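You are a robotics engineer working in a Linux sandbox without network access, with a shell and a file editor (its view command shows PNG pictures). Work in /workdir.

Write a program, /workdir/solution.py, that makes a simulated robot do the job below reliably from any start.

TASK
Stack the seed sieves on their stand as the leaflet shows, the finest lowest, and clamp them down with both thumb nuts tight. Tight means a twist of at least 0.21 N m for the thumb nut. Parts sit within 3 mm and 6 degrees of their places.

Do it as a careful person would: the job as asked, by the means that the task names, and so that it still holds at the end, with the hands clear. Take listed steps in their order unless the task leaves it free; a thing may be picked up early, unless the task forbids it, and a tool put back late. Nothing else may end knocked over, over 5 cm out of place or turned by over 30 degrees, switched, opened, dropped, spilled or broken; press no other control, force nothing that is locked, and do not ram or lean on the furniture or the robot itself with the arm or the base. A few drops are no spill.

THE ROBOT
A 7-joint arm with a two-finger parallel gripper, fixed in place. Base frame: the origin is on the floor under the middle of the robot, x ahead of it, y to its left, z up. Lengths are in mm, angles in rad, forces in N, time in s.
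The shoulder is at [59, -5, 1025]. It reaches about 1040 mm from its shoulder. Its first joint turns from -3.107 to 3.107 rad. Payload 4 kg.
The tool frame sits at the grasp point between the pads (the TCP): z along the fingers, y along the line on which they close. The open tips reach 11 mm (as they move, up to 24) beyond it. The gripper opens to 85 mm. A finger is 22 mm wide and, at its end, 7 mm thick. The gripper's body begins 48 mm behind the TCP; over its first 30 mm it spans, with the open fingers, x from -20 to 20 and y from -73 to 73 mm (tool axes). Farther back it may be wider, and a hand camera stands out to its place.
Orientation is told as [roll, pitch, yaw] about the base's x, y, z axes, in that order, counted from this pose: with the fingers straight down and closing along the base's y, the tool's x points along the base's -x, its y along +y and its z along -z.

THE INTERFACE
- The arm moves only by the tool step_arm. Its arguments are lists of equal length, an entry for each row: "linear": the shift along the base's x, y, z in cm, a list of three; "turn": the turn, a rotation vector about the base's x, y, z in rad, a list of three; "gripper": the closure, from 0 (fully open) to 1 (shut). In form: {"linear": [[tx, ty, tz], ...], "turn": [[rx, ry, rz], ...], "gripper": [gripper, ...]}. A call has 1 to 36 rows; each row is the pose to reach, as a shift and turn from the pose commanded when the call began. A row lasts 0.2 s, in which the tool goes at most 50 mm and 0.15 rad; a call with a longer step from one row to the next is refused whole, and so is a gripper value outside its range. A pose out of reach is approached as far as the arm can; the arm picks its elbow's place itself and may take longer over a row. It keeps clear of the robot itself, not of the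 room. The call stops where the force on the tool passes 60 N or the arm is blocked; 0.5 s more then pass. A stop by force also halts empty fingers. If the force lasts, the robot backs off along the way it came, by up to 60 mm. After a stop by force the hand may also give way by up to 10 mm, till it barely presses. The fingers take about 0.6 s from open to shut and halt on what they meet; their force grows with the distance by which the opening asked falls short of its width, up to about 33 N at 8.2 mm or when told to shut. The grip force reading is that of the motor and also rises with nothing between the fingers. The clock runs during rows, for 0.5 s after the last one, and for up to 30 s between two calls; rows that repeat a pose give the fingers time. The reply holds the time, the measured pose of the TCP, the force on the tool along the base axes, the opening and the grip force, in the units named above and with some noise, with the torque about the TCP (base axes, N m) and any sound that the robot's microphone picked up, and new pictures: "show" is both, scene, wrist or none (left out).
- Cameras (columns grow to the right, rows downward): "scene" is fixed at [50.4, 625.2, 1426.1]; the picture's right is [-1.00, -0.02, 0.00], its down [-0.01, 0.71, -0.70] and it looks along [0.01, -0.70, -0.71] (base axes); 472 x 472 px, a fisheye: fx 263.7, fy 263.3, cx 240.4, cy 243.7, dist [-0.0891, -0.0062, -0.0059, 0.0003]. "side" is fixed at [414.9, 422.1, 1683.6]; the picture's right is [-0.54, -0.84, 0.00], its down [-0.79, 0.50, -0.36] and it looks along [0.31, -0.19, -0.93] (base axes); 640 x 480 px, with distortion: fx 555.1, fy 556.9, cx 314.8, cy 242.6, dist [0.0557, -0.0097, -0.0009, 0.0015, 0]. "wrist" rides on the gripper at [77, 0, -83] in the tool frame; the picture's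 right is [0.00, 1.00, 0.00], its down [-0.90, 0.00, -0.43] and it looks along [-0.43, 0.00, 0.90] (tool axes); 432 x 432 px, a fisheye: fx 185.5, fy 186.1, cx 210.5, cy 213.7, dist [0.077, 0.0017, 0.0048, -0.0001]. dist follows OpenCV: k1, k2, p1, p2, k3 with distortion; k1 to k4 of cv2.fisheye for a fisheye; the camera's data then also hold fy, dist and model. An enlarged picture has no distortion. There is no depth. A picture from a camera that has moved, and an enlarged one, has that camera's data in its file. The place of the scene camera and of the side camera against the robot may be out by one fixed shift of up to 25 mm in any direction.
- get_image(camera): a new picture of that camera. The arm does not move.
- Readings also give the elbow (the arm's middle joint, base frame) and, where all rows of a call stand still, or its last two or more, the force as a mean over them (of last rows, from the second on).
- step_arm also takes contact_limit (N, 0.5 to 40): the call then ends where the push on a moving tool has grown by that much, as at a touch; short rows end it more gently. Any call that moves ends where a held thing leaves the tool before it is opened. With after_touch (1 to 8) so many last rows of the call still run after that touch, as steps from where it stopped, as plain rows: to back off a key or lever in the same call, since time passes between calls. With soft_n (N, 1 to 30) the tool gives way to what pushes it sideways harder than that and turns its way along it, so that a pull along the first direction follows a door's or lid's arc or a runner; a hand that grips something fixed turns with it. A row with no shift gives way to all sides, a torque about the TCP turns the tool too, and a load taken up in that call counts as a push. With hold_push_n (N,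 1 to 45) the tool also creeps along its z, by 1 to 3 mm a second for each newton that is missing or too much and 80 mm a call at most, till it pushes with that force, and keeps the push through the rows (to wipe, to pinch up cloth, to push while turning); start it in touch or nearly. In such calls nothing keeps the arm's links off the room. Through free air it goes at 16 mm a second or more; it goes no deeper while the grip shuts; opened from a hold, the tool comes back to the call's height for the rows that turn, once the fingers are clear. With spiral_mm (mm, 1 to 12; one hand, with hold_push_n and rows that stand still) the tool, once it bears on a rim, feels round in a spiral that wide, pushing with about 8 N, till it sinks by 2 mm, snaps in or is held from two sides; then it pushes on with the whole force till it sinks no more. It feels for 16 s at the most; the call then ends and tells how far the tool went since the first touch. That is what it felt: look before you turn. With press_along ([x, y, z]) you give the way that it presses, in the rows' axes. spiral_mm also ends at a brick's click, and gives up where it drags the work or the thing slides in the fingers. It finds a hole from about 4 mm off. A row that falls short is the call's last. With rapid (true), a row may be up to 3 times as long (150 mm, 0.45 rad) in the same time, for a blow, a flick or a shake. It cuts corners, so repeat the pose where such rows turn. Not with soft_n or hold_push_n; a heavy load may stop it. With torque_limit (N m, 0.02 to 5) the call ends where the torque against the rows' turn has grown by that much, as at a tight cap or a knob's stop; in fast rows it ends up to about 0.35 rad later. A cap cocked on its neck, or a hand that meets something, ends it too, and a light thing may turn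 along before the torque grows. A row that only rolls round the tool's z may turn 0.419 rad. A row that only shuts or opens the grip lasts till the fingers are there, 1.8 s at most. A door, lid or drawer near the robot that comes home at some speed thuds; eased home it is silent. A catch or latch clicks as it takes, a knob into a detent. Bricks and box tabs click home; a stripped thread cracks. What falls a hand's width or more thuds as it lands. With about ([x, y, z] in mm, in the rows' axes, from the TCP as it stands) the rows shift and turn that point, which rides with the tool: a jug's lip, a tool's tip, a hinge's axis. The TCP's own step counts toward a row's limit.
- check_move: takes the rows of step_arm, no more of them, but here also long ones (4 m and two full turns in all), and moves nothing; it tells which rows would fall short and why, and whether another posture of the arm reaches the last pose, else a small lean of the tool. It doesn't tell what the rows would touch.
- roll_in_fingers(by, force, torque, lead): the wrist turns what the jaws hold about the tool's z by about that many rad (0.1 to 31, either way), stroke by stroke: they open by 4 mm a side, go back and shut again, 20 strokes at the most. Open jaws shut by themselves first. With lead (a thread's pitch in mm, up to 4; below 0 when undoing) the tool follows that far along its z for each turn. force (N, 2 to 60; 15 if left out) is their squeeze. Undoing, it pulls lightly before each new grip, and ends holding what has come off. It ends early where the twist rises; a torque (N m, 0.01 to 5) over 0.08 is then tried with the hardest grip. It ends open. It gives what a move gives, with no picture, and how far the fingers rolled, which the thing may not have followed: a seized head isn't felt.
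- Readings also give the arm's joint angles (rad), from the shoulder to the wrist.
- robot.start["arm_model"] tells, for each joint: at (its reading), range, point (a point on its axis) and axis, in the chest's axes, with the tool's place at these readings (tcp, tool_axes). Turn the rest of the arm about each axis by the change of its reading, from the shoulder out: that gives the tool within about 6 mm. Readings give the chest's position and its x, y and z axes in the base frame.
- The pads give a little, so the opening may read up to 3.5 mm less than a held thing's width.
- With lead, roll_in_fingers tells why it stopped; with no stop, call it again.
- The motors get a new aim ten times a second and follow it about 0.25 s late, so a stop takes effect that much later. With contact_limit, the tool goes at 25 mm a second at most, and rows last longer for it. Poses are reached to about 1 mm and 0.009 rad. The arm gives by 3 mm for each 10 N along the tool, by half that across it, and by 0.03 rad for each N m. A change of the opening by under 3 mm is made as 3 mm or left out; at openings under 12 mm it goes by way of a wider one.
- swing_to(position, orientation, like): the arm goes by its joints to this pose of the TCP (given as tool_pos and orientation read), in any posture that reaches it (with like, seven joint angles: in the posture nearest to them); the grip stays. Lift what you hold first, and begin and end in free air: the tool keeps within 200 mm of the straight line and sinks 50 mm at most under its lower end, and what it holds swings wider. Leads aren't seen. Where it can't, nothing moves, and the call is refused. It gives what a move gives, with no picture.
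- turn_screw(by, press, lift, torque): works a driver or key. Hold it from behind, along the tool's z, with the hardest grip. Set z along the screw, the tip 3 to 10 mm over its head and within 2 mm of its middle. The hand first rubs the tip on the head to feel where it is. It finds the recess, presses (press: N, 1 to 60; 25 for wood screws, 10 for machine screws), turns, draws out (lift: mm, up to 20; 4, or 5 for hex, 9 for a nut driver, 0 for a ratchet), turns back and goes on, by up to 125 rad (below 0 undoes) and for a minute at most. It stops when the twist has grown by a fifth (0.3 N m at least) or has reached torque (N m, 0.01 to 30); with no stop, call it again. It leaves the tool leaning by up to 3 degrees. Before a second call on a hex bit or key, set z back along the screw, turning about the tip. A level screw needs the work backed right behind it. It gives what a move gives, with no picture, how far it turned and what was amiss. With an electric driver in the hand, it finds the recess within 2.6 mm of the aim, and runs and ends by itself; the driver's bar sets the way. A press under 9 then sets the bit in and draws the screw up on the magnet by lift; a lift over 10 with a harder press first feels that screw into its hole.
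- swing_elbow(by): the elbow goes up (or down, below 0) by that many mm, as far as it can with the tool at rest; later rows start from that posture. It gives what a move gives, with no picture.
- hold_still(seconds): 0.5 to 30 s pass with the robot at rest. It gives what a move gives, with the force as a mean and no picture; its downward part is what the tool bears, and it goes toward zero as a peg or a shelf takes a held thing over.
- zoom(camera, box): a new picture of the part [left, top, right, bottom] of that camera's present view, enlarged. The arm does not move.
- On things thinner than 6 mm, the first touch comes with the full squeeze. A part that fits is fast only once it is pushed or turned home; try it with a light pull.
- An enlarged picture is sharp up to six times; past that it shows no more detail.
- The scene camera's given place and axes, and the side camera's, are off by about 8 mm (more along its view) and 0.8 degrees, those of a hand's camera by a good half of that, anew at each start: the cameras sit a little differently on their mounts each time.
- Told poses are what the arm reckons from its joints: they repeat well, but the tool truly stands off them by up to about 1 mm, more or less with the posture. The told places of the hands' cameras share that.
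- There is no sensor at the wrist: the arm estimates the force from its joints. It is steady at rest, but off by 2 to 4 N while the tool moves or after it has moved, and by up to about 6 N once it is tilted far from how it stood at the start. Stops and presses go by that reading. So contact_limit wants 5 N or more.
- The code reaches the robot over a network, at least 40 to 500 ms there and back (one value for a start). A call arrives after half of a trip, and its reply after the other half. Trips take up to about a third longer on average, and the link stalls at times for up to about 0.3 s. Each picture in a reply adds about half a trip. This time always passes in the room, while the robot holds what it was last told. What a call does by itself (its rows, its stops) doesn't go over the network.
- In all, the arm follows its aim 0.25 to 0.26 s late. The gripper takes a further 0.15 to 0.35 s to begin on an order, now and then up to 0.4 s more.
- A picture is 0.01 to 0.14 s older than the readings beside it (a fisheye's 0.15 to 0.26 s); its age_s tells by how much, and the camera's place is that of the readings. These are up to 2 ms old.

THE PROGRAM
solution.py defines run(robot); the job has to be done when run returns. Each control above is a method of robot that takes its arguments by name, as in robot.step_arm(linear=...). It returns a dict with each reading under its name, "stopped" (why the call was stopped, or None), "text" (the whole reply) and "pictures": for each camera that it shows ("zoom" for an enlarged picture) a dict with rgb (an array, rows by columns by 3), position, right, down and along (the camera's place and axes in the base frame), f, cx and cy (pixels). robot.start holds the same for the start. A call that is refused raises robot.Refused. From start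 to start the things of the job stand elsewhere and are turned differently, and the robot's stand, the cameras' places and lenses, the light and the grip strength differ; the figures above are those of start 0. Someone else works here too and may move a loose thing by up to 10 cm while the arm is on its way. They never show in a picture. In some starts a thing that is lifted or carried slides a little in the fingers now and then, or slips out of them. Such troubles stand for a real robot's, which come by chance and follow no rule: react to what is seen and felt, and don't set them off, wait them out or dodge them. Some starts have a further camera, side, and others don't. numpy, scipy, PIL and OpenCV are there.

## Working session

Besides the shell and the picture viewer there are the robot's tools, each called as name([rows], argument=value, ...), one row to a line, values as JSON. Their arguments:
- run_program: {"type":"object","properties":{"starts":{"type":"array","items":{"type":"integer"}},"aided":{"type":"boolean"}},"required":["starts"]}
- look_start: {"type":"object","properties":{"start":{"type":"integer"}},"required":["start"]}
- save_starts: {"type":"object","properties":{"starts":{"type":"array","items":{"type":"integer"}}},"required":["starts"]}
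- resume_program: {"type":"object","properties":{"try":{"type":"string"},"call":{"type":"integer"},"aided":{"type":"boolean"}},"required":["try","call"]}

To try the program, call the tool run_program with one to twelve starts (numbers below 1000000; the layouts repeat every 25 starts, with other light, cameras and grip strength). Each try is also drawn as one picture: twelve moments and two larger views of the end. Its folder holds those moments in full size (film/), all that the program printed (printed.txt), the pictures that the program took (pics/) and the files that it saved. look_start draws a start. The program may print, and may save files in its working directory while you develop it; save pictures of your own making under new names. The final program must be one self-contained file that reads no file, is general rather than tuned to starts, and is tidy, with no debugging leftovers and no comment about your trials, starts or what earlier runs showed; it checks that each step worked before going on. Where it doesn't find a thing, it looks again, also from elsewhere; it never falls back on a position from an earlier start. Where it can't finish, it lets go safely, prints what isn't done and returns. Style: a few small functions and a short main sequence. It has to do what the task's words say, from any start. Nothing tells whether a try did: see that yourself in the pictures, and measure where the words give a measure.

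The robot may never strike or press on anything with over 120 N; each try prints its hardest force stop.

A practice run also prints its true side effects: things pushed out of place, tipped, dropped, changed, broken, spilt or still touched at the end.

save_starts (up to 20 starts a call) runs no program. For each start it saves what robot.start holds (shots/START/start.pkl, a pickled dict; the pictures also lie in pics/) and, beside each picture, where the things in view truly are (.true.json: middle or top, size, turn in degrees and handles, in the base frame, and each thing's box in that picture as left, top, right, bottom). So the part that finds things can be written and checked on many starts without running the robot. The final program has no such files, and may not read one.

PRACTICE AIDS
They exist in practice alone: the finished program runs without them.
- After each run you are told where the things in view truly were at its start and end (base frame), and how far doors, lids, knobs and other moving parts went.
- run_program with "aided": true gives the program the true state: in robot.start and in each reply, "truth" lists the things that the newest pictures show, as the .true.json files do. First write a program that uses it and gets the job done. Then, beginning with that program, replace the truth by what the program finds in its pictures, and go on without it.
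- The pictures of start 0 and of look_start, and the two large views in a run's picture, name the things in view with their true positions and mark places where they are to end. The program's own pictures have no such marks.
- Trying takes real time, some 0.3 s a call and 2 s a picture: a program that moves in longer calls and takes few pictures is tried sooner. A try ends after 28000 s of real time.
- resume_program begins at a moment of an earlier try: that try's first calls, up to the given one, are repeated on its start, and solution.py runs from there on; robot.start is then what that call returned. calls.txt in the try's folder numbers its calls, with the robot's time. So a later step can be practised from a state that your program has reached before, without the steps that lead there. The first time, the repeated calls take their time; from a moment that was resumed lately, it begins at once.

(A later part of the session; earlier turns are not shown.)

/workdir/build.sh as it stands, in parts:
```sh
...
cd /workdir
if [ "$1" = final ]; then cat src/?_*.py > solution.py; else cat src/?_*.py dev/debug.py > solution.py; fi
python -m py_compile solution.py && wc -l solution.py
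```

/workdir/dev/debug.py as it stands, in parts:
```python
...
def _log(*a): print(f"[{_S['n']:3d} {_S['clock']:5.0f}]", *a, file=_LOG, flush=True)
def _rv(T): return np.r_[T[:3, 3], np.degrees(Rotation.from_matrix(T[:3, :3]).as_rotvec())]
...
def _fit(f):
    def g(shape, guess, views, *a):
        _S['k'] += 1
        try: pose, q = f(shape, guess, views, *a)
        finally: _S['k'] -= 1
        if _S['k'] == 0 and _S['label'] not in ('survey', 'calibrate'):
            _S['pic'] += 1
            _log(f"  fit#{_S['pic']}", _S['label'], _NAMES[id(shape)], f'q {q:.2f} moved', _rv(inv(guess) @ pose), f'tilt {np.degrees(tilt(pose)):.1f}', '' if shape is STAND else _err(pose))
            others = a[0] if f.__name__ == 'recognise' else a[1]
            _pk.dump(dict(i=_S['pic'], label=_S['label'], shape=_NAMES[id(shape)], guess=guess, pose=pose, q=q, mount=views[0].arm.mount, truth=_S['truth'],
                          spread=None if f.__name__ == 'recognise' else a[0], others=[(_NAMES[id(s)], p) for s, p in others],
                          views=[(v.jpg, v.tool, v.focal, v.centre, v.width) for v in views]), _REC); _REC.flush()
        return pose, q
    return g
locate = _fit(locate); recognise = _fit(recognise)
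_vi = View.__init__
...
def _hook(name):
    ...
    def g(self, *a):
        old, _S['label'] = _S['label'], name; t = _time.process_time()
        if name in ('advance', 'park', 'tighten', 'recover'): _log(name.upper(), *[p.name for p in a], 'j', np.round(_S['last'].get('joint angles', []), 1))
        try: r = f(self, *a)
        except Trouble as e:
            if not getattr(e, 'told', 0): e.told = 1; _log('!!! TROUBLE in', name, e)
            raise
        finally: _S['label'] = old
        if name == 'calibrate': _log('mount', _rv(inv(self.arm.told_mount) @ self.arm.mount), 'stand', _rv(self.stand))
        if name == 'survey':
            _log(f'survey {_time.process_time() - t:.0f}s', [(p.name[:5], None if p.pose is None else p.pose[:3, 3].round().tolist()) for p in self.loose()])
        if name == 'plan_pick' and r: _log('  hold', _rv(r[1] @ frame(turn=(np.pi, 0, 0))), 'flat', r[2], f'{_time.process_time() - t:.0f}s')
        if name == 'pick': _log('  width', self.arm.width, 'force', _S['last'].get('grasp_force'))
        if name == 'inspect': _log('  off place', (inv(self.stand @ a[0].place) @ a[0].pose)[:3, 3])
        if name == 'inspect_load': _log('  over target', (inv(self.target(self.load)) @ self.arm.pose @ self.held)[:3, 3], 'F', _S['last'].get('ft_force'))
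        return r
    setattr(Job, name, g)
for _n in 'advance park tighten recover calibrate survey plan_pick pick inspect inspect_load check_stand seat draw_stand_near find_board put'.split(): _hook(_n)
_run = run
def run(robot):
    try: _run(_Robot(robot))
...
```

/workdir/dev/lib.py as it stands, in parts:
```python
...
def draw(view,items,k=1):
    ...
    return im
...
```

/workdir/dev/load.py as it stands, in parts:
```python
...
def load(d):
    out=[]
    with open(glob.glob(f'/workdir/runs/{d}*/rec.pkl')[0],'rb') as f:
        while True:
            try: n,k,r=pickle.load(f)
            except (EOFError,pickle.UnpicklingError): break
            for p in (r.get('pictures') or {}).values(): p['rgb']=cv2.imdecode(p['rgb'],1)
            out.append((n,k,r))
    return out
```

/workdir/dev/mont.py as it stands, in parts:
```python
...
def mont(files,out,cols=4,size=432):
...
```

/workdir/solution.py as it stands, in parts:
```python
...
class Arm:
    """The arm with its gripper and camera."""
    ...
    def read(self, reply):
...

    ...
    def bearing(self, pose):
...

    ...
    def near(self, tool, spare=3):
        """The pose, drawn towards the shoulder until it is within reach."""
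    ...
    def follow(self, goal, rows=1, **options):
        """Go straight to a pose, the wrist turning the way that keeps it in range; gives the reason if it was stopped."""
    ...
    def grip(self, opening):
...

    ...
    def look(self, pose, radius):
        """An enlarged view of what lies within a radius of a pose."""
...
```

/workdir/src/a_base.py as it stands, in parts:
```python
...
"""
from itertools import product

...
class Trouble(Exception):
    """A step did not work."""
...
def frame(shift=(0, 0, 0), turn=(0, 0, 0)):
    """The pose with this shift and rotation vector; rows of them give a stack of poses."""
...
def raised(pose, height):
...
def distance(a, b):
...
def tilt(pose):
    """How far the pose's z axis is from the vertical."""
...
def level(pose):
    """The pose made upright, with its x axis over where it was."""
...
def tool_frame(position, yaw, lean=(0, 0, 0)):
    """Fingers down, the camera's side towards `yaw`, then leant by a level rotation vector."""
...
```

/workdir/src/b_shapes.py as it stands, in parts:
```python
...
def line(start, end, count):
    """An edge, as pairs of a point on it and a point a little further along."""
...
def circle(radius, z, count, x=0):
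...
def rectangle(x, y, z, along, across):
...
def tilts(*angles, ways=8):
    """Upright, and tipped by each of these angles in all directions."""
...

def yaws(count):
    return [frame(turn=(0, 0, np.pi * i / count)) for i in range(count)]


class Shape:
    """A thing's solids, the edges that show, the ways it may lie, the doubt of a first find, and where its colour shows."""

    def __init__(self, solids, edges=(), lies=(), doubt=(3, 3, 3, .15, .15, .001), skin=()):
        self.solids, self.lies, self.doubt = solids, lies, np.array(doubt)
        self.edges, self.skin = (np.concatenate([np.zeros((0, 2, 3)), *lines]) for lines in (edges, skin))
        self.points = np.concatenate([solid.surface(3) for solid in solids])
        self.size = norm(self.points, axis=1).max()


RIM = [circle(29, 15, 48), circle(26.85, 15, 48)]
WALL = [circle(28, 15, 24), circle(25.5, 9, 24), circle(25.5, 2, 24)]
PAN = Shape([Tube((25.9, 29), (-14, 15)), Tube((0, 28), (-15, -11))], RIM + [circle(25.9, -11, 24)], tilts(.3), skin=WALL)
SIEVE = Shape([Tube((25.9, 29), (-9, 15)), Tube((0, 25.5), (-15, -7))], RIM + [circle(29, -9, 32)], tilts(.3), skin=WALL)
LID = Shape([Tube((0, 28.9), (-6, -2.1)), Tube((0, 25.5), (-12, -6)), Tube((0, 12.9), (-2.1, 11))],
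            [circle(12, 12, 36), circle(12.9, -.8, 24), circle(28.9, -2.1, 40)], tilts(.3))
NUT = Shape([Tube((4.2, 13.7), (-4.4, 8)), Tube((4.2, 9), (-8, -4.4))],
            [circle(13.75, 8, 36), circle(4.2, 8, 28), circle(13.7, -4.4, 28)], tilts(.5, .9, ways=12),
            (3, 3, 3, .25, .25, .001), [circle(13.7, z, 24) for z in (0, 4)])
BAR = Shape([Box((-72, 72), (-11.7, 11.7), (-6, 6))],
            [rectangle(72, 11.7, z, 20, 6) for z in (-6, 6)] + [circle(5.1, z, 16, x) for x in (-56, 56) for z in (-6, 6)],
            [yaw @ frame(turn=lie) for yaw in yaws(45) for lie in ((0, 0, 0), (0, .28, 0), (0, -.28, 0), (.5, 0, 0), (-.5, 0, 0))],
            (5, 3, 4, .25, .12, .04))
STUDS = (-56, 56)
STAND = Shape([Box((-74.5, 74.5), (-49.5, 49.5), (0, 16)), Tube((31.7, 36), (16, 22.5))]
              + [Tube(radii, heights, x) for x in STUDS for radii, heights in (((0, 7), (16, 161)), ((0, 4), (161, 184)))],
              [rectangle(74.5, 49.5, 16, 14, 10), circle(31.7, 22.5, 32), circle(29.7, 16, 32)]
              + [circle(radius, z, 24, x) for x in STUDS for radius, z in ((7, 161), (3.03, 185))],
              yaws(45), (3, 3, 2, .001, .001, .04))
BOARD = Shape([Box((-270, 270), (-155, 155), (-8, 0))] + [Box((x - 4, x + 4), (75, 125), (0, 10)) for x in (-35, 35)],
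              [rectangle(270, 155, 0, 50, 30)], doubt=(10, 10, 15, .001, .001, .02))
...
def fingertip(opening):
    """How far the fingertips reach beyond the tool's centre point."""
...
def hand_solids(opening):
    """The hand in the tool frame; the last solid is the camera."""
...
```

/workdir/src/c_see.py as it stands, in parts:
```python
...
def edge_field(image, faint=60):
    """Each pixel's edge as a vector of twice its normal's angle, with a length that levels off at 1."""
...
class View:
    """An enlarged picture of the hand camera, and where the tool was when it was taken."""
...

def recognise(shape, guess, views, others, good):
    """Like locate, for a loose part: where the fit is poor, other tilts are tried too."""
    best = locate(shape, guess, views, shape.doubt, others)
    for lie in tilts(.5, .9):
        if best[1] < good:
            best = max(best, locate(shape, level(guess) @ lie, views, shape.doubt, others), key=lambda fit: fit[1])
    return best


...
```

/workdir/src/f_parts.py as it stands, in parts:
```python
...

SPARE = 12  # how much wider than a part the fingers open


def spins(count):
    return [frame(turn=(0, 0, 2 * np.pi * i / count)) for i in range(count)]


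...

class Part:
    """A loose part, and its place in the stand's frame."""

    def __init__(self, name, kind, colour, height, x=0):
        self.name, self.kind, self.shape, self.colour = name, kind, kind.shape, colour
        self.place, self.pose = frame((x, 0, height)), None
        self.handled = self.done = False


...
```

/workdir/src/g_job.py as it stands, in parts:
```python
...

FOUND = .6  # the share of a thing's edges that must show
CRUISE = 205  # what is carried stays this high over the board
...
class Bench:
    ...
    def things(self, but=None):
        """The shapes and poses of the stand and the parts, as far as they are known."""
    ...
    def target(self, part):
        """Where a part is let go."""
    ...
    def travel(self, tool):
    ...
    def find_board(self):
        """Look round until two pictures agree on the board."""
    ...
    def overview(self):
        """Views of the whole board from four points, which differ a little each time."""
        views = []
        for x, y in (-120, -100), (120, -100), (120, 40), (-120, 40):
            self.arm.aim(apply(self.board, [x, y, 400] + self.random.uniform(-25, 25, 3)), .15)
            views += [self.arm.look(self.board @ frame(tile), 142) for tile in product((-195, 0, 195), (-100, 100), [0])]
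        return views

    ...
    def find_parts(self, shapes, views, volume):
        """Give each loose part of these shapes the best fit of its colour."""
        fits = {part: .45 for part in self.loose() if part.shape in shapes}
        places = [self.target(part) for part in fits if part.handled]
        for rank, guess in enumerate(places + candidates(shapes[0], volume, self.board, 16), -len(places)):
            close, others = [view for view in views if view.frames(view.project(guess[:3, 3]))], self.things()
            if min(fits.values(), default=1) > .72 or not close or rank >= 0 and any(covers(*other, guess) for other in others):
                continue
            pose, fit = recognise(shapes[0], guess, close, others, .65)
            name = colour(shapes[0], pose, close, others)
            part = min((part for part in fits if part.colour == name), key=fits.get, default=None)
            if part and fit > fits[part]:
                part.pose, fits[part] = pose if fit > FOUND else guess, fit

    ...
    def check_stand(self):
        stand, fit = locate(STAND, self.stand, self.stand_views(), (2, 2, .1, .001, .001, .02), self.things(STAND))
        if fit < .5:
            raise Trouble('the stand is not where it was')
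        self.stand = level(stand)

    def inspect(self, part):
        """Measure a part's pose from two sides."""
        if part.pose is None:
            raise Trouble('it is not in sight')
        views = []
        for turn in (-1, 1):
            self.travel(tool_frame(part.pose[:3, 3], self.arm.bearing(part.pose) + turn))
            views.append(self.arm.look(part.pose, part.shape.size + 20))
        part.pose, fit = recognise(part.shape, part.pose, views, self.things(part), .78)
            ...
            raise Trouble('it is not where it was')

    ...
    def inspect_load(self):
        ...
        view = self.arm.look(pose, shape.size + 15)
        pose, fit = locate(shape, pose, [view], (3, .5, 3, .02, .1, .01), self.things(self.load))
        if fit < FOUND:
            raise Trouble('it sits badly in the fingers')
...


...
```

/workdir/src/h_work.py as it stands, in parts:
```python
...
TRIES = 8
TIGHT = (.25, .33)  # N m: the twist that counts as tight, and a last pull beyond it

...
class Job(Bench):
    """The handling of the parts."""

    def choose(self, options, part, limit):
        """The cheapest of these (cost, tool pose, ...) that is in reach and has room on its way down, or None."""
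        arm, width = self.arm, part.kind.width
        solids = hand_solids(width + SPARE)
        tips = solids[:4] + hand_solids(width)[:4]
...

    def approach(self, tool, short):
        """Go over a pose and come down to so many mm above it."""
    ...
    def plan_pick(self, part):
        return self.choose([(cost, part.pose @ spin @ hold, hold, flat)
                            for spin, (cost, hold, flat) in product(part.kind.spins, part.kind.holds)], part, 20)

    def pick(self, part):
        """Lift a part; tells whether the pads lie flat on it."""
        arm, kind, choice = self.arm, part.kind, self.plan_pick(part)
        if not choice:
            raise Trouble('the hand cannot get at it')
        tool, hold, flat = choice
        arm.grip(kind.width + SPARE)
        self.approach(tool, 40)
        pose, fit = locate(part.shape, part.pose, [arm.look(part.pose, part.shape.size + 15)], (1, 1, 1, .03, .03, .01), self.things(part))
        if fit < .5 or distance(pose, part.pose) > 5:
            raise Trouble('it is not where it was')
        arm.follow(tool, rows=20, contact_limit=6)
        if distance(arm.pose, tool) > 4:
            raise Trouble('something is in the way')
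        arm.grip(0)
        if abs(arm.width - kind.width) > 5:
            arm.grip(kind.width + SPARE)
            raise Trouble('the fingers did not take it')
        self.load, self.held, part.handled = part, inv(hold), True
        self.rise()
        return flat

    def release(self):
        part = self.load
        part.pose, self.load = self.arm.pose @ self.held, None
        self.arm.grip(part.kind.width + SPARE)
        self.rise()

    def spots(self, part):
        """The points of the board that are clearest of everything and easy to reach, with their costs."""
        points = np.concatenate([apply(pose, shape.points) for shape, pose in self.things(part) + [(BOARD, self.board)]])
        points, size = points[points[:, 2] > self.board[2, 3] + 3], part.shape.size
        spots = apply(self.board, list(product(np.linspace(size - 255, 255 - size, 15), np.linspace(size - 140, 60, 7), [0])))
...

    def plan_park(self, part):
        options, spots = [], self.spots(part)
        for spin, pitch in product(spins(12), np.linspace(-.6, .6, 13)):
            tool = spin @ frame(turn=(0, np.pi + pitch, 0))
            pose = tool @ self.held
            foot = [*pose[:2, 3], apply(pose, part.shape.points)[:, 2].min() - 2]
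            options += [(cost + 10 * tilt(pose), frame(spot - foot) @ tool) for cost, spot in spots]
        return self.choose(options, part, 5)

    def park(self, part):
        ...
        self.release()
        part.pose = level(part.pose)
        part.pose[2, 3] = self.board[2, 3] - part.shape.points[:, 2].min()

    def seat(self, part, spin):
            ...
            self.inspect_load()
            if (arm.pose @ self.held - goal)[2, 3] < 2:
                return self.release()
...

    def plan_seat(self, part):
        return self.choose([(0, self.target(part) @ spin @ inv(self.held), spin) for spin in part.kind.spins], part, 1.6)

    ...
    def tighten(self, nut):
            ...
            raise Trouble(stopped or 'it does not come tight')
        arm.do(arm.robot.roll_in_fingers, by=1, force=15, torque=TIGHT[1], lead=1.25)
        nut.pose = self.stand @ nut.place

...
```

```bash
cd /workdir && grep -n -A12 "ADVANCE clamp bar" runs/017_start106/log.txt | head -14 | cut -c1-200; grep -n -A8 "ADVANCE clamp bar" runs/017_start112/log.txt | head -9| cut -c1-200;  grep -n -A8 "ADVANCE clamp bar" runs/017_start117/log.txt | head -20| cut -c1-200; sed -n '322,334p' runs/017_start106/calls.txt | cut -c1-260; ls runs/017_start106/pics | tail -3; cat dev/mont.py; cat dev/lib.py
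```

```text
119:[319   562] ADVANCE clamp bar j [ 0.   0.8 -0.   0.8  0.   1.5  1. ]
120-[323   570]   fit#47 inspect BAR q 0.92 moved [-0.2  2.1 -1.5 -8.1  1.4  0.5] tilt 28.6 err [-0.2 -1.3 -1.7] true tilt 32 clamp bar
121-[323   570]   off place [ -33.   146.9 -157.8]
122-[323   570]   hold [-20.    9.7  16.6 -35.5   0.    0. ] flat False 1s
123-[327   582]   fit#48 pick BAR q 0.91 moved [-0.2 -0.6 -1.4 -0.6 -0.3 -0.2] tilt 29.3 err [-1.4 -1.1 -2.6] true tilt 32 clamp bar
124-[330   590] !!! TROUBLE in pick the fingers did not take it
125-[330   590] RECOVER j [ 0.1  1.4  0.1  0.2 -0.1  1.4  1.4]
126-[361   605] survey 25s [('clamp', [830.0, 73.0, 762.0]), ('first', [575.0, -17.0, 758.0]), ('secon', [840.0, 179.0, 758.0])]
127:[361   605] ADVANCE clamp bar j [ 0.4  0.6  0.4  0.9 -0.2  1.5  0.1]
128-[365   637]   fit#49 inspect BAR q 0.95 moved [  0.4   9.3  -2.9 -10.9  -0.2  -0.6] tilt 78.5 err [ 3.1 -1.3 -8.5] true tilt 90 clamp bar
129-[365   637]   off place [ -33.6  153.7 -164.3]
130-[365   637] !!! TROUBLE in pick the hand cannot get at it
131-[365   637] RECOVER j [ 0.1  1.1  0.3  0.2 -0.3  1.8  1. ]
132-[395   650] survey 130s [('clamp', [829.0, 73.0, 760.0]), ('first', [574.0, -17.0, 758.0]), ('secon', [840.0, 179.0, 758.0])]
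104:[239   503] ADVANCE clamp bar j [ 0.2  0.8 -0.   0.8  0.   1.5  1. ]
105-[243   514]   fit#43 inspect BAR q 0.89 moved [ 0.1  0.2 -0.   0.1 -0.1  0.1] tilt 40.2 err [-0.  -1.1 -0.7] true tilt 39 clamp bar
106-[243   514]   off place [ 128.9 -104.2 -155.5]
107-[243   514]   hold [-40.   11.9  11.  -44.7   0.    0. ] flat False 1s
108-[247   527]   fit#44 pick BAR q 0.93 moved [ 0.3 -0.1 -0.1 -0.9  0.2 -0.3] tilt 39.3 err [ 0.  -0.8 -0.8] true tilt 39 clamp bar
109-[250   536] !!! TROUBLE in pick the fingers did not take it
110-[250   536] RECOVER j [ 0.   1.4  0.1  0.3 -0.1  1.4  1.4]
111-[282   563] survey 143s [('clamp', [821.0, 51.0, 762.0]), ('first', [607.0, -157.0, 758.0]), ('secon', [574.0, 367.0, 754.0])]
112:[282   563] ADVANCE clamp bar j [ 0.4  0.8  0.4  0.6 -0.3  1.6  0.1]
101:[236   456] ADVANCE clamp bar j [ 0.3  0.7  0.1  1.  -0.   1.4  1. ]
102-[240   466]   fit#43 inspect BAR q 0.96 moved [-0.   1.3 -0.1  7.7  0.1  0. ] tilt 8.4 err [0.7 0.1 1. ] true tilt 180 clamp bar
103-[240   466]   off place [  48.7  199.1 -169.3]
104-[240   466]   hold [ 0.   2.2 25.4 -5.7  0.   0. ] flat False 39s
105-[245   508]   fit#44 pick BAR q 0.99 moved [ 0.8 -0.1 -0.8 -4.3 -1.  -0.1] tilt 4.2 err [ 0.7 -0.6  0.2] true tilt 180 clamp bar
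106-[247   515]     step_arm stopped in row 2: the held thing left the tool; the commanded pose is    [828.1, 93.2, 777.0] F [-0.7, 0.6, 1.8] w 0.0
107-[248   517] !!! TROUBLE in pick the fingers did not take it
108-[248   517] RECOVER j [ 0.2  1.2  0.2  0.6 -0.2  1.1  1.5]
109-[280   537] survey 17s [('clamp', [847.0, 94.0, 747.0]), ('first', [768.0, 266.0, 758.0]), ('secon', [591.0, -104.0, 758.0])]
110:[280   537] ADVANCE clamp bar j [ 0.6  0.7  0.5  0.8 -0.3  1.5  0.2]
111-[284   563]   fit#45 inspect BAR q 0.82 moved [  0.3  -1.2   1.7 -11.8   0.4   0. ] tilt 12.3 err [ 0.8 -0.3  1.8] true tilt 180 clamp bar
112-[284   563]   off place [  48.8  213.4 -168.4]
113-[284   563]   hold [-60.    6.2  25.4  -5.7   0.    0. ] flat False 24s
114-[288   598]   fit#46 pick BAR q 0.93 moved [ 0.1  0.2 -1.   4.   0.5 -0.1] tilt 8.4 err [ 0.8 -0.2  0.8] true tilt 180 clamp bar
115-[291   607] !!! TROUBLE in pick the fingers did not take it
116-[291   607] RECOVER j [ 0.2  1.2  0.5  0.8 -0.5  0.9  1.7]
117-[323   627] survey 17s [('clamp', [852.0, 94.0, 747.0]), ('first', [768.0, 266.0, 758.0]), ('secon', [591.0, -104.0, 758.0])]
118:[323   627] ADVANCE clamp bar j [ 0.7  0.7  0.8  1.  -0.5  1.5  0.3]
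119-[327   653]   fit#47 inspect BAR q 0.80 moved [-0.3  1.4  0.8 12.6 -0.4  0. ] tilt 12.8 err [ 1.2 -0.2  1.3] true tilt 180 clamp bar
120-[327   653]   off place [  48.9  218.8 -169. ]
322 570.3 s step_arm
323 570.3 s zoom
324 573.0 s step_arm
325 574.7 s step_arm
326 582.2 s step_arm
327 582.2 s zoom
328 587.2 s step_arm
329 588.7 s step_arm
330 590.1 s step_arm
331 591.1 s step_arm
332 592.0 s step_arm
333 594.0 s step_arm
334 597.0 s step_arm
610_zoom.png
612_zoom.json
612_zoom.png
import sys,cv2,numpy as np,glob
def mont(files,out,cols=4,size=432):
    ims=[]
    for f in files:
        im=cv2.imread(f) if isinstance(f,str) else f
        s=size/max(im.shape[:2]); im=cv2.resize(im,None,fx=s,fy=s,interpolation=cv2.INTER_AREA if s<1 else cv2.INTER_CUBIC)
        c=np.zeros((size,size,3),np.uint8); c[:im.shape[0],:im.shape[1]]=im[:size,:size]
        if isinstance(f,str): cv2.putText(c,f.split('/')[-1][:-4],(3,14),0,.5,(0,255,255),1)
        ims.append(c)
    while len(ims)%cols: ims.append(np.zeros_like(ims[0]))
    cv2.imwrite(out,np.vstack([np.hstack(ims[i:i+cols]) for i in range(0,len(ims),cols)]))
if __name__=='__main__':
    d=sys.argv[1]; cols=int(sys.argv[2]); size=int(sys.argv[3])
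    fs=[f for n in sys.argv[4:] for f in sorted(glob.glob(f'{d}/pics/{int(n):03d}_*.png'))]
    mont(fs,'/workdir/pics/a.png',cols,size)
from data import *
import time
for _f in sorted(glob.glob('/workdir/src/?_*.py')): exec(compile(open(_f).read(),_f,'exec'))
class FakeArm:
    def __init__(s,start):
        s.width=85.; P=frame(start['tool_pos'],Rotation.from_euler('xyz',start['orientation']).as_rotvec())@np.diag([-1.,1,-1,1])
        s.told_mount=inv(P)@camera_frame(start['pictures']['wrist']); s.mount=s.told_mount.copy()
def draw(view,items,k=1):
    im=cv2.resize(np.clip(view.image,0,255).astype(np.uint8)[...,::-1],None,fx=k,fy=k,interpolation=cv2.INTER_CUBIC)
    for shape,pose in items:
        e=view.visible(shape,pose,())
        for u in view.project(apply(pose,e[:,0])): cv2.circle(im,tuple(np.int32(((u+.5)*k-.5)*16)),14,(255,0,255),-1,cv2.LINE_AA,4)
    return im
def stand_truth(s):
    t=truth(s)['sieve stand']; return frame([*t['centre'][:2],749],(0,0,np.radians(t['yaw'])))
def rv(T): return np.r_[T[:3,3],np.degrees(Rotation.from_matrix(T[:3,:3]).as_rotvec())]
```

```bash
cd /workdir && cat > dev/fits.py <<'E'
from lib import *
import pickle,sys
from mont import mont
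def load(d):
    out=[]; f=open(glob.glob(f'/workdir/runs/{d}')[0]+'/fits.pkl','rb')
    while True:
        try: out.append(pickle.load(f))
        except EOFError: return out
class A: pass
def views(r):
    vs=[]
    for jpg,tool,focal,centre,width in r['views']:
        a=A(); a.mount=r['mount']; a.width=width
        v=View.__new__(View); v.arm=a; v.hand=hand_solids(width)[:-1]; v.tool=tool; v.focal=focal; v.centre=centre
        v.image=cv2.GaussianBlur(cv2.imdecode(jpg,1).astype(np.float32),(0,0),.7); v.field=edge_field(v.image); vs.append(v)
    return vs
def others(r): return [(globals()[n],p) for n,p in r['others']]
if __name__=='__main__':
    ims=[]
    for a in sys.argv[3:]:
        d,ii=a.split(':'); R={r['i']:r for r in load('*'+d)}
        for i in ii.split(','):
            r=R[int(i)]
            for v in views(r):
                im=draw(v,[(globals()[r['shape']],r['pose'])]); cv2.putText(im,f"{d[-3:]}#{i} q{r['q']:.2f}",(3,18),0,.6,(0,255,255),2); ims.append(im)
    mont(ims,'/workdir/pics/a.png',int(sys.argv[1]),int(sys.argv[2]))
E
cd dev && python fits.py 4 380 017_start106:47,48,49 017_start112:43,44 017_start117:43,44,46
```

```text
(no output)
```

View /workdir/pics/a.png

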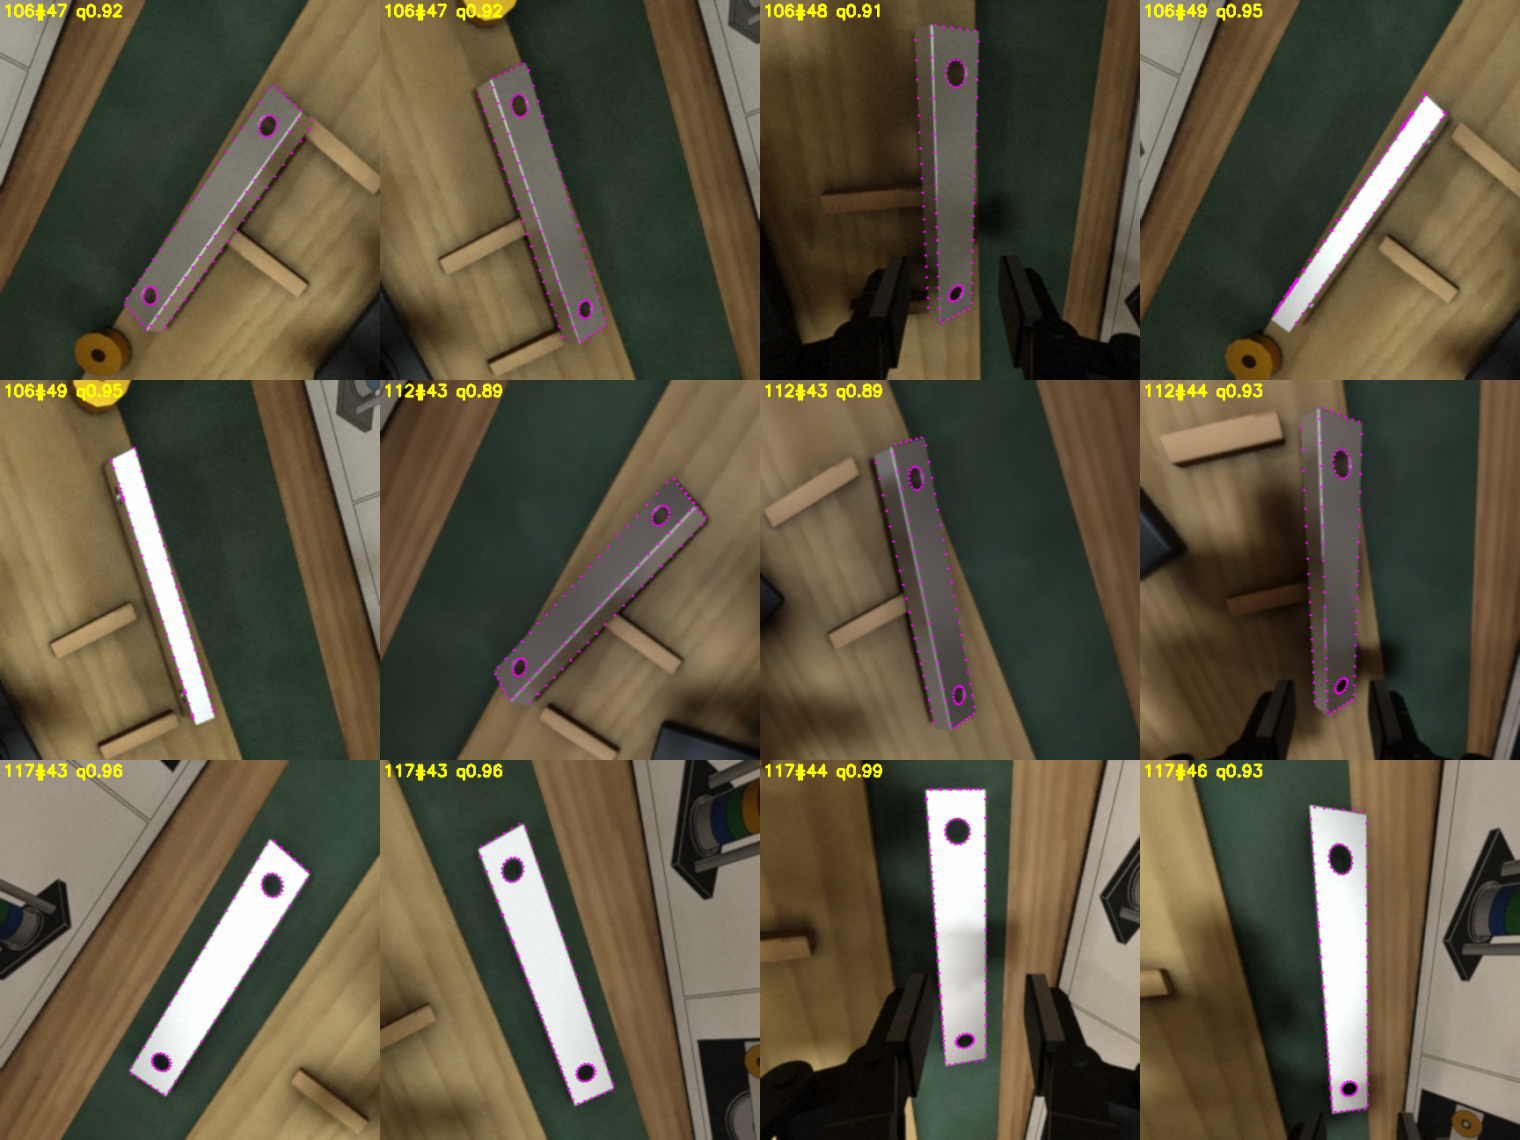

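```bash
cd /workdir && grep -A22 -m1 "ADVANCE clamp bar" runs/017_start122/log.txt | cut -c1-220; grep -h -A7 -m1 "ADVANCE clamp bar" runs/017_start1{03,10,15}/log.txt | grep -E "inspect BAR|width"|cut -c1-150; grep -A22 -m1 "ADVANCE clamp bar" runs/017_start124/log.txt | cut -c1-170 | tail -14; cd dev;  python fits.py 5 300 017_start103:64 017_start115:65 017_start100:17 017_start102:69 017_start122:51,54
```

```text
[304   529] ADVANCE clamp bar j [-0.1  1.   0.   0.4 -0.   1.7  1. ]
[308   537]   fit#51 inspect BAR q 0.65 moved [ 0.2  1.6  0.3 10.4  0.9  0.3] tilt 13.0 err [2.7 0.8 1.4] true tilt 0 clamp bar
[308   537]   off place [  92.6  208.1 -169.5]
[315   560] !!! TROUBLE in draw_stand_near the arm fell short
[315   560] RECOVER j [-0.   1.   0.2  0.6 -0.2  1.6 -0.1]
[345   574] survey 16s [('clamp', [862.0, 132.0, 748.0]), ('first', [580.0, 90.0, 758.0]), ('secon', [550.0, 234.0, 758.0])]
[345   574] ADVANCE clamp bar j [ 0.3  0.6  0.1  0.9 -0.1  1.4  0.1]
[349   597]   fit#52 inspect BAR q 0.89 moved [ 0.4 -0.4  0.8 -1.4  0.2  0.1] tilt 1.8 err [0.9 0.4 1.9] true tilt 0 clamp bar
[349   597]   off place [ 122.6  210.3 -168.4]
[359   616]   fit#53 check_stand STAND q 0.82 moved [ 0.3  1.2  0.4  0.1  0.2 -0.4] tilt 0.2 
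[359   616]   hold [60.  -1.3 22.9 14.9  0.   0. ] flat False 10s
[364   640]   fit#54 pick BAR q 0.87 moved [ 2.4 -0.2  1.6  1.3 -0.9 -0.2] tilt 3.1 err [ 0.9 -2.1  3.5] true tilt 0 clamp bar
[366   646]     step_arm stopped in row 1: the force on the tool passed its limit at 60 N (the    [869.8, 72.6, 777.3] F [-0.3, -1.1, 2.8] w 0.0
[367   648] !!! TROUBLE in pick the fingers did not take it
[367   648] RECOVER j [ 0.1  1.3  0.3  0.4 -0.4  1.1 -1.4]
[399   664] survey 18s [('clamp', [877.0, 135.0, 748.0]), ('first', [550.0, 234.0, 758.0]), ('secon', [580.0, 89.0, 758.0])]
[399   664] ADVANCE clamp bar j [ 0.3  0.6  0.1  1.  -0.1  1.4  0. ]
[403   690]   fit#55 inspect BAR q 0.77 moved [ 0.3 -0.6  1.2 -1.9  0.5  0.2] tilt 1.0 err [1.4 0.  2.5] true tilt 0 clamp bar
[403   690]   off place [ 149.4  218.4 -167.9]
[403   690]   hold [ 0.  -6.  22.2 17.2  0.   0. ] flat False 7s
[409   717]   fit#56 pick BAR q 0.90 moved [ 0.1  0.6 -2.6  4.8 -0.4 -0.1] tilt 5.6 err [ 2.   0.2 -0.1] true tilt 0 clamp bar
[412   725] !!! TROUBLE in pick the fingers did not take it
[412   725] RECOVER j [ 0.2  1.4  0.2  0.3 -0.3  1.2 -1.4]
[237   446]   fit#43 inspect BAR q 0.87 moved [ 0.4 -0.3 -0.1 -4.7  0.4 -0.3] tilt 23.7 err [-0.6 -0.8  0.1] true tilt 26 clamp bar
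[245   469]   width 26.4 force 33.9
[246   434]   fit#43 inspect BAR q 0.92 moved [-0.3 -0.2  0.4  3.5 -0.1 -0.2] tilt 27.4 err [ 0.8  0.9 -0.8] true tilt 29 clamp bar
[255   457]   width 26.3 force 25.4
[324   593]   fit#47 inspect BAR q 0.94 moved [ 0.  -0.3 -0.5 -0.3 -0.3  0. ] tilt 23.8 err [ 0.8  0.8 -0.5] true tilt 25 clamp bar
[332   619]   width 26.4 force 30.9
[295   546]   fit#49 inspect_load BAR q 0.95 moved [ 0.3  0.7  2.   1.2  3.2 -0.1] tilt 3.5 err [-0.3  0.6  0.3] true tilt 1 clamp bar
[295   546]   over target [ 0.   0.7 34.2] F [0.7, 2.1, -1.8]
[300   552]     step_arm stopped in row 4: the force on the tool changed by as much as was aske   [606.6, 245.1, 964.8] F [2.0, 0.8, -1.3] w 24.0
[301   552]   fit#50 inspect_load BAR q 1.00 moved [ 0.   0.9  0.8  2.6 -0.3 -0. ] tilt 2.6 err [-0.1 -0.   1.4] true tilt 3 clamp bar
[301   552]   over target [-0.8  0.5 28.4] F [2.0, 0.8, -1.3]
[307   563]     step_arm stopped in row 20: the force on the tool changed by as much as was ask   [609.4, 246.8, 940.8] F [0.9, 2.5, -0.6] w 24.0
[308   563]   fit#51 inspect_load BAR q 0.93 moved [ 0.1  0.7 -0.3  0.4 -0.1  0. ] tilt 0.5 err [-0.1  0.7  1.1] true tilt 4 clamp bar
[308   563]   over target [ 2.1 -0.1  4.5] F [0.9, 2.5, -0.6]
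[314   571]     step_arm stopped in row 6: the force on the tool changed by as much as was aske   [607.0, 245.4, 962.2] F [3.5, 0.9, -0.4] w 24.0
[315   571]   fit#52 inspect_load BAR q 0.90 moved [ 0.6  0.8 -0.4  0.3  2.9 -0.5] tilt 3.1 err [-0.2  0.7  0.5] true tilt 4 clamp bar
[315   571]   over target [-0.3 -0.3 25.8] F [3.5, 0.9, -0.4]
[321   579]     step_arm stopped in row 5: the force on the tool changed by as much as was aske   [605.7, 246.9, 962.3] F [1.0, 0.2, -1.1] w 24.0
[322   579]   fit#53 inspect_load BAR q 0.97 moved [ 0.4  0.5 -0.9 -0.  -0.9  0.1] tilt 1.1 err [-0.1  0.2 -0.6] true tilt 6 clamp bar
[322   579]   over target [ 0.3  1.3 25.4] F [1.0, 0.2, -1.1]
```

View /workdir/pics/a.png

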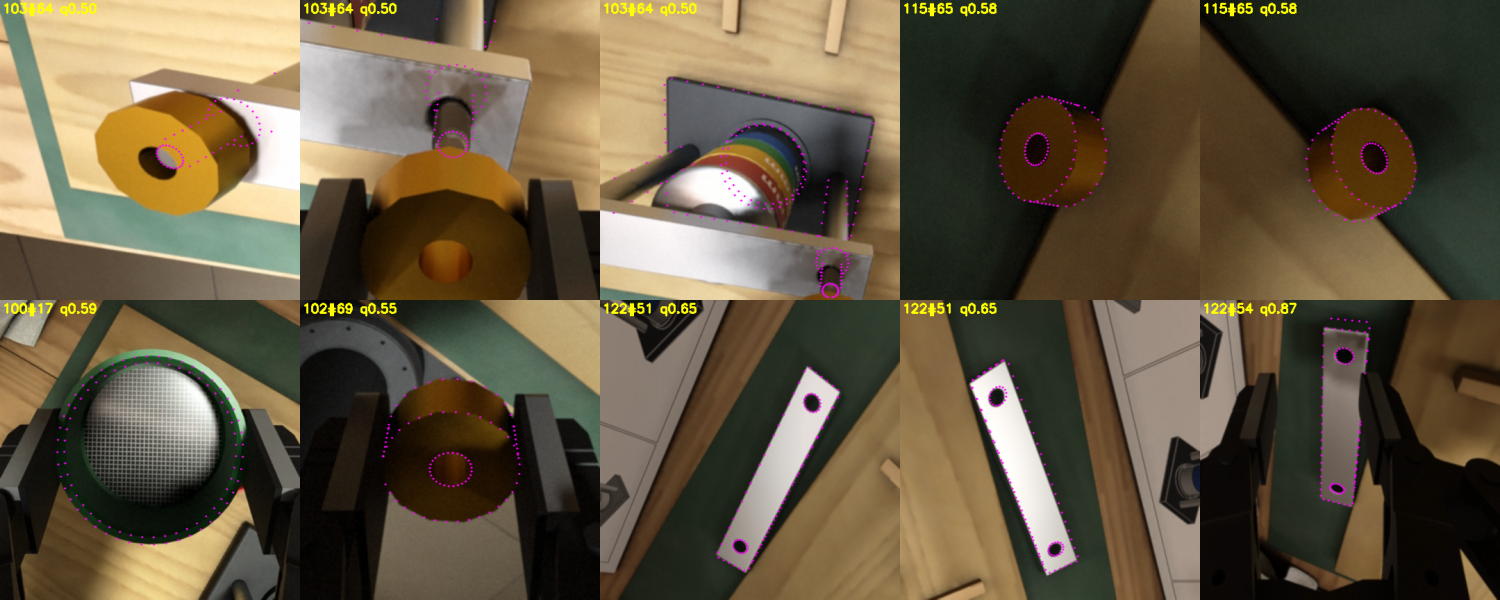

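```bash
cd /workdir && cp -r src src_v1 && python - <<'E'
def sub(p,a,b,n=1):
    p='src/'+p; s=open(p).read(); assert s.count(a)>=1,(p,a); open(p,'w').write(s.replace(a,b))
sub('b_shapes.py','''            [rectangle(72, 11.7, z, 20, 6) for z in (-6, 6)] + [circle(5.1, z, 16, x) for x in (-56, 56) for z in (-6, 6)],
            [yaw @ frame(turn=lie) for yaw in yaws(45) for lie in ((0, 0, 0), (0, .28, 0), (0, -.28, 0), (.5, 0, 0), (-.5, 0, 0))],
''','''            [rectangle(72, 11.7, z, 20, 6) for z in (-6, 6)] + [circle(5.1, z, 16, x) for x in (-56, 56) for z in (-6, 6)]
            + [line((x, y, -6), (x, y, 6), 4) for x in (-72, 72) for y in (-11.7, 11.7)],
            [yaw @ frame(turn=(roll, pitch, 0)) for yaw in yaws(45)
             for roll, pitch in ((0, 0), (0, .28), (0, -.28), (.5, 0), (-.5, 0), (np.pi / 2, 0))],
''')
sub('c_see.py','''def recognise(shape, guess, views, others, good):
    """Like locate, for a loose part: where the fit is poor, other tilts are tried too."""
    best = locate(shape, guess, views, shape.doubt, others)
    for lie in tilts(.5, .9):
        if best[1] < good:
            best = max(best, locate(shape, level(guess) @ lie, views, shape.doubt, others), key=lambda fit: fit[1])
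    return best
''','''def best_fit(shape, guesses, views, spread, others, good):
    """Locate the shape from one guess after another, until a fit is good; gives the best."""
    fits = []
    for guess in guesses:
        fits.append(locate(shape, guess, views, spread, others))
        if fits[-1][1] > good:
            break
    return max(fits, key=lambda fit: fit[1])


def recognise(shape, guess, views, others, good):
    """Locate a loose part, which may be tilted otherwise than guessed."""
    return best_fit(shape, [guess] + [level(guess) @ lie for lie in tilts(.5, .9)], views, shape.doubt, others, good)
''')
sub('f_parts.py',open('src/f_parts.py').read().split('def spins')[1].split('class Part')[0],'''(count):
    return [frame(turn=(0, 0, 2 * np.pi * i / count)) for i in range(count)]


def holds(width, height, offsets=(0,), sides=(0,), rises=(0, 2), pitches=np.linspace(-.6, .6, 13), rolls=(0,), tip=0):
    """Ways to grip a part across its y, at this height over its middle, when it is tipped so far about its x."""
    choices = np.array(list(product(offsets, sides, rises, pitches, rolls)), float)
    offset, side, rise, pitch, roll = choices.T[..., None]
    x, y, z = np.eye(3)
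    tools = (frame(turn=tip * x) @ frame(offset * x + side * y + height * z, pitch * y) @ frame(turn=(np.pi + roll) * x)
             @ frame((6 + width / 2 * np.abs(np.sin(roll)) - rise - fingertip(width)) * z))
    square = (roll.ravel() == 0) & (tip == 0)
    costs = np.abs(choices) @ [.04, .5, .6, 10, 15] + 6 * ~square
    return [Hold(*hold, width) for hold in zip(costs, tools, square)]


class Kind:
    """How a part is handled: it sinks by `entry` into its seat, then stands `proud` of its place; it fits in any of `turns`."""

    def __init__(self, shape, width, holds, entry, proud=0, turns=spins(36)):
        self.shape, self.width, self.holds, self.entry, self.proud, self.turns = shape, width, holds, entry, proud, turns


PANS = Kind(PAN, 58, holds(58, 8), 7)
SIEVES = Kind(SIEVE, 58, holds(58, 8), 6)
LIDS = Kind(LID, 26, holds(26, 6.5), 6)
BARS = Kind(BAR, 24, holds(24, 3, range(-45, 46, 15))
            + holds(24, 3, range(-60, 61, 20), (-4, 0, 4), (0, 2, 4, 6), (-.2, 0, .2), np.linspace(-.82, .82, 42))
            + holds(12, 9, range(-40, 41, 20), (0,), (0,), (-.2, 0, .2), np.linspace(-.3, .3, 13), tip=np.pi / 2),
            24, turns=[frame()] + [frame(turn=np.pi * axis) for axis in np.eye(3)])
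NUTS = Kind(NUT, 27.5, holds(27.5, 1.6), 4.5, proud=7.5)


''')
sub('f_parts.py','''part the fingers open
''','''part the fingers open
Hold = namedtuple('Hold', 'cost tool square width')  # only a square hold lets the part be put in its place
''')
sub('a_base.py','from itertools','from collections import namedtuple\nfrom itertools')
sub('g_job.py','FOUND = .6 ','FOUND = .5 ')
sub('g_job.py',"pose if fit > FOUND else guess","pose if fit > .6 else guess")
sub('g_job.py','''        """Measure a part's pose from two sides."""''','''        """Measure a part's pose from three sides."""''')
sub('g_job.py','''        views = []
        for turn in (-1, 1):
            self.travel(tool_frame(part.pose[:3, 3], self.arm.bearing(part.pose) + turn))
            views.append(self.arm.look(part.pose, part.shape.size + 20))
''','''        views, over = [], frame(part.pose[:3, 3], (0, 0, self.arm.bearing(part.pose)))
        back = min(200, (self.board[2, 3] + CRUISE + 80 - part.pose[2, 3]))
        for tool in tool_frame((-back, 0, 0), 0, (0, -.3, 0)), tool_frame((0, 0, 0), -1), tool_frame((0, 0, 0), 1):
            self.travel(over @ tool)
            views.append(self.arm.look(part.pose, part.shape.size + 20))
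''')
sub('g_job.py','''        pose, fit = locate(shape, pose, [view], (3, .5, 3, .02, .1, .01), self.things(self.load))
''','''        guesses = [raised(pose, -slide) for slide in (0, 5, 10)]
        pose, fit = best_fit(shape, guesses, [view], (3, .5, 3, .02, .1, .01), self.things(self.load), .75)
''')
sub('g_job.py',"        if fit < .5:\n            raise Trouble('the stand is not where","        if fit < .4:\n            raise Trouble('the stand is not where")
sub('h_work.py','TIGHT = (.25, .33)','TIGHT = (.24, .33)')
sub('h_work.py','''    def choose(self, options, part, limit):''','''    def choose(self, options, part, width, limit):''')
sub('h_work.py','''        arm, width = self.arm, part.kind.width
        solids = hand_solids(width + SPARE)''','''        arm, solids = self.arm, hand_solids(width + SPARE)''')
sub('h_work.py','''        return self.choose([(cost, part.pose @ spin @ hold, hold, flat)
                            for spin, (cost, hold, flat) in product(part.kind.spins, part.kind.holds)], part, 20)
''','''        for width in sorted({hold.width for hold in part.kind.holds}, reverse=True):
            options = [(hold.cost, part.pose @ turn @ hold.tool, hold) for turn, hold in product(part.kind.turns, part.kind.holds)
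                       if hold.width == width]
            choice = self.choose(options, part, width, 20)
            if choice:
                return choice
''')
s=open('src/h_work.py').read()
a=s.index('    def pick(self'); b=s.index('    def spots(self')
s=s[:a]+'''    def pick(self, part):
        """Lift a part; tells whether the hold is square."""
        arm, choice = self.arm, self.plan_pick(part)
        if not choice:
            raise Trouble('the hand cannot get at it')
        tool, hold = choice
        arm.grip(hold.width + SPARE)
        self.approach(tool, 40)
        pose, fit = locate(part.shape, part.pose, [arm.look(part.pose, part.shape.size + 15)], (1, 1, 1, .03, .03, .01), self.things(part))
        if fit < .4 or distance(pose, part.pose) > 5:
            raise Trouble('it is not where it was')
        arm.follow(raised(tool, 0 if hold.square else -4), rows=20, contact_limit=6)
        if arm.pose[2, 3] > tool[2, 3] + 4:
            raise Trouble('something is in the way')
        self.held = inv(hold.tool) @ part.pose @ inv(part.pose) if hold.square else inv(arm.pose) @ part.pose
        arm.grip(0)
        if abs(arm.width - hold.width) > 5:
            arm.grip(hold.width + SPARE)
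            raise Trouble('the fingers did not take it')
        self.load, part.handled = part, True
        self.rise()
        return hold.square

    def release(self):
        """Open the fingers and draw them back."""
        arm, part = self.arm, self.load
        part.pose, self.load = arm.pose @ self.held, None
        arm.grip(arm.width + SPARE)
        arm.follow(arm.near(arm.pose @ frame((0, 0, -15))))
        self.rise()

'''+s[b:]
s=s.replace("inv(hold.tool) @ part.pose @ inv(part.pose) if","inv(hold.tool) if")
open('src/h_work.py','w').write(s)
sub('h_work.py','''        for spin, pitch in product(spins(12), np.linspace(-.6, .6, 13)):
            tool = spin @ frame(turn=(0, np.pi + pitch, 0))
''','''        leans = [(0, pitch, 0) for pitch in np.linspace(-.6, .6, 13)] + [(roll, 0, 0) for roll in (-.66, -.3, .3, .66)]
        for spin, lean in product(spins(12), leans):
            tool = spin @ tool_frame((0, 0, 0), 0, lean)
''')
sub('h_work.py','cost + 10 * tilt(pose)','cost + 20 * tilt(pose)')
sub('h_work.py','self.choose(options, part, 5)','self.choose(options, part, self.arm.width, 5)')
sub('h_work.py','''        return self.choose([(0, self.target(part) @ spin @ inv(self.held), spin) for spin in part.kind.spins], part, 1.6)''',
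'''        options = [(0, self.target(part) @ turn @ inv(self.held), turn) for turn in part.kind.turns]
        return self.choose(options, part, self.arm.width, 1.6)''')
sub('h_work.py','[2, 3] < 2:','[2, 3] < .4 * part.kind.entry:')
sub('h_work.py','by=1, force=15,','by=1, force=60,')
sub('h_work.py','''        part.pose = level(part.pose)
''','''        part.pose = level(part.pose)
''')
# debug
p='dev/debug.py'; s=open(p).read()
s=s.replace("_rv(r[1] @ frame(turn=(np.pi, 0, 0))), 'flat', r[2]","_rv(r[1].tool @ frame(turn=(np.pi, 0, 0))), 'flat', r[1].square, r[1].width, 'tool', r[0][:3, 3], np.degrees(tilt(r[0])).round(1)")
s=s.replace("locate = _fit(locate); recognise = _fit(recognise)","locate = _fit(locate); recognise = _fit(recognise); best_fit = _fit(best_fit)")
s=s.replace("            _S['pic'] += 1\n","            _S['pic'] += 1\n            if isinstance(guess, list): guess = guess[0]\n")
s=s.replace("        if name == 'pick': _log(","        if name == 'plan_park' and r: _log('  park', r[0][:3, 3], 'tool tilt', np.degrees(tilt(r[0])).round(), 'part tilt', np.degrees(tilt(r[0] @ self.held)).round())\n        if name == 'pick': _log(")
s=s.replace("plan_pick pick inspect","plan_pick plan_park pick inspect")
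s=s.replace("_run = run\n","""_move = Arm.move
def _mv(s, goal, **k):
    try: _move(s, goal, **k)
    except Trouble as e:
        if 'short' in str(e): _log('SHORT', goal[:3, 3], s.pose[:3, 3], np.degrees(tilt(goal)).round(), _S['last']['joint angles'], _S['last']['text'][:300].replace('\\n', ' '))
        raise
Arm.move = _mv
_run = run
""")
open(p,'w').write(s)
E
cat > dev/only.py <<'E'

_leaflet = leaflet
def _only(job):
    return [p for p in job.parts if any(n in p.name for n in ONLY)]
def _run(robot):
    job = Job(Arm(robot))
    try:
        job.find_board()
        for part in _only(job):
            job.fit(part)
        print('ok')
    except Trouble as why:
        print(f'Stopped: {why}')
E
cat > only.sh <<'E'
#!/bin/sh
cd /workdir; cat src/?_*.py dev/debug.py dev/only.py > solution.py; echo "ONLY = '$*'.split()" >> solution.py; python -m py_compile solution.py
E
chmod +x only.sh; ./only.sh bar; grep -n "kind.width\|\.spins" src/*.py
```

```text
src/h_work.py:152:        arm.grip(nut.kind.width + 14)
```

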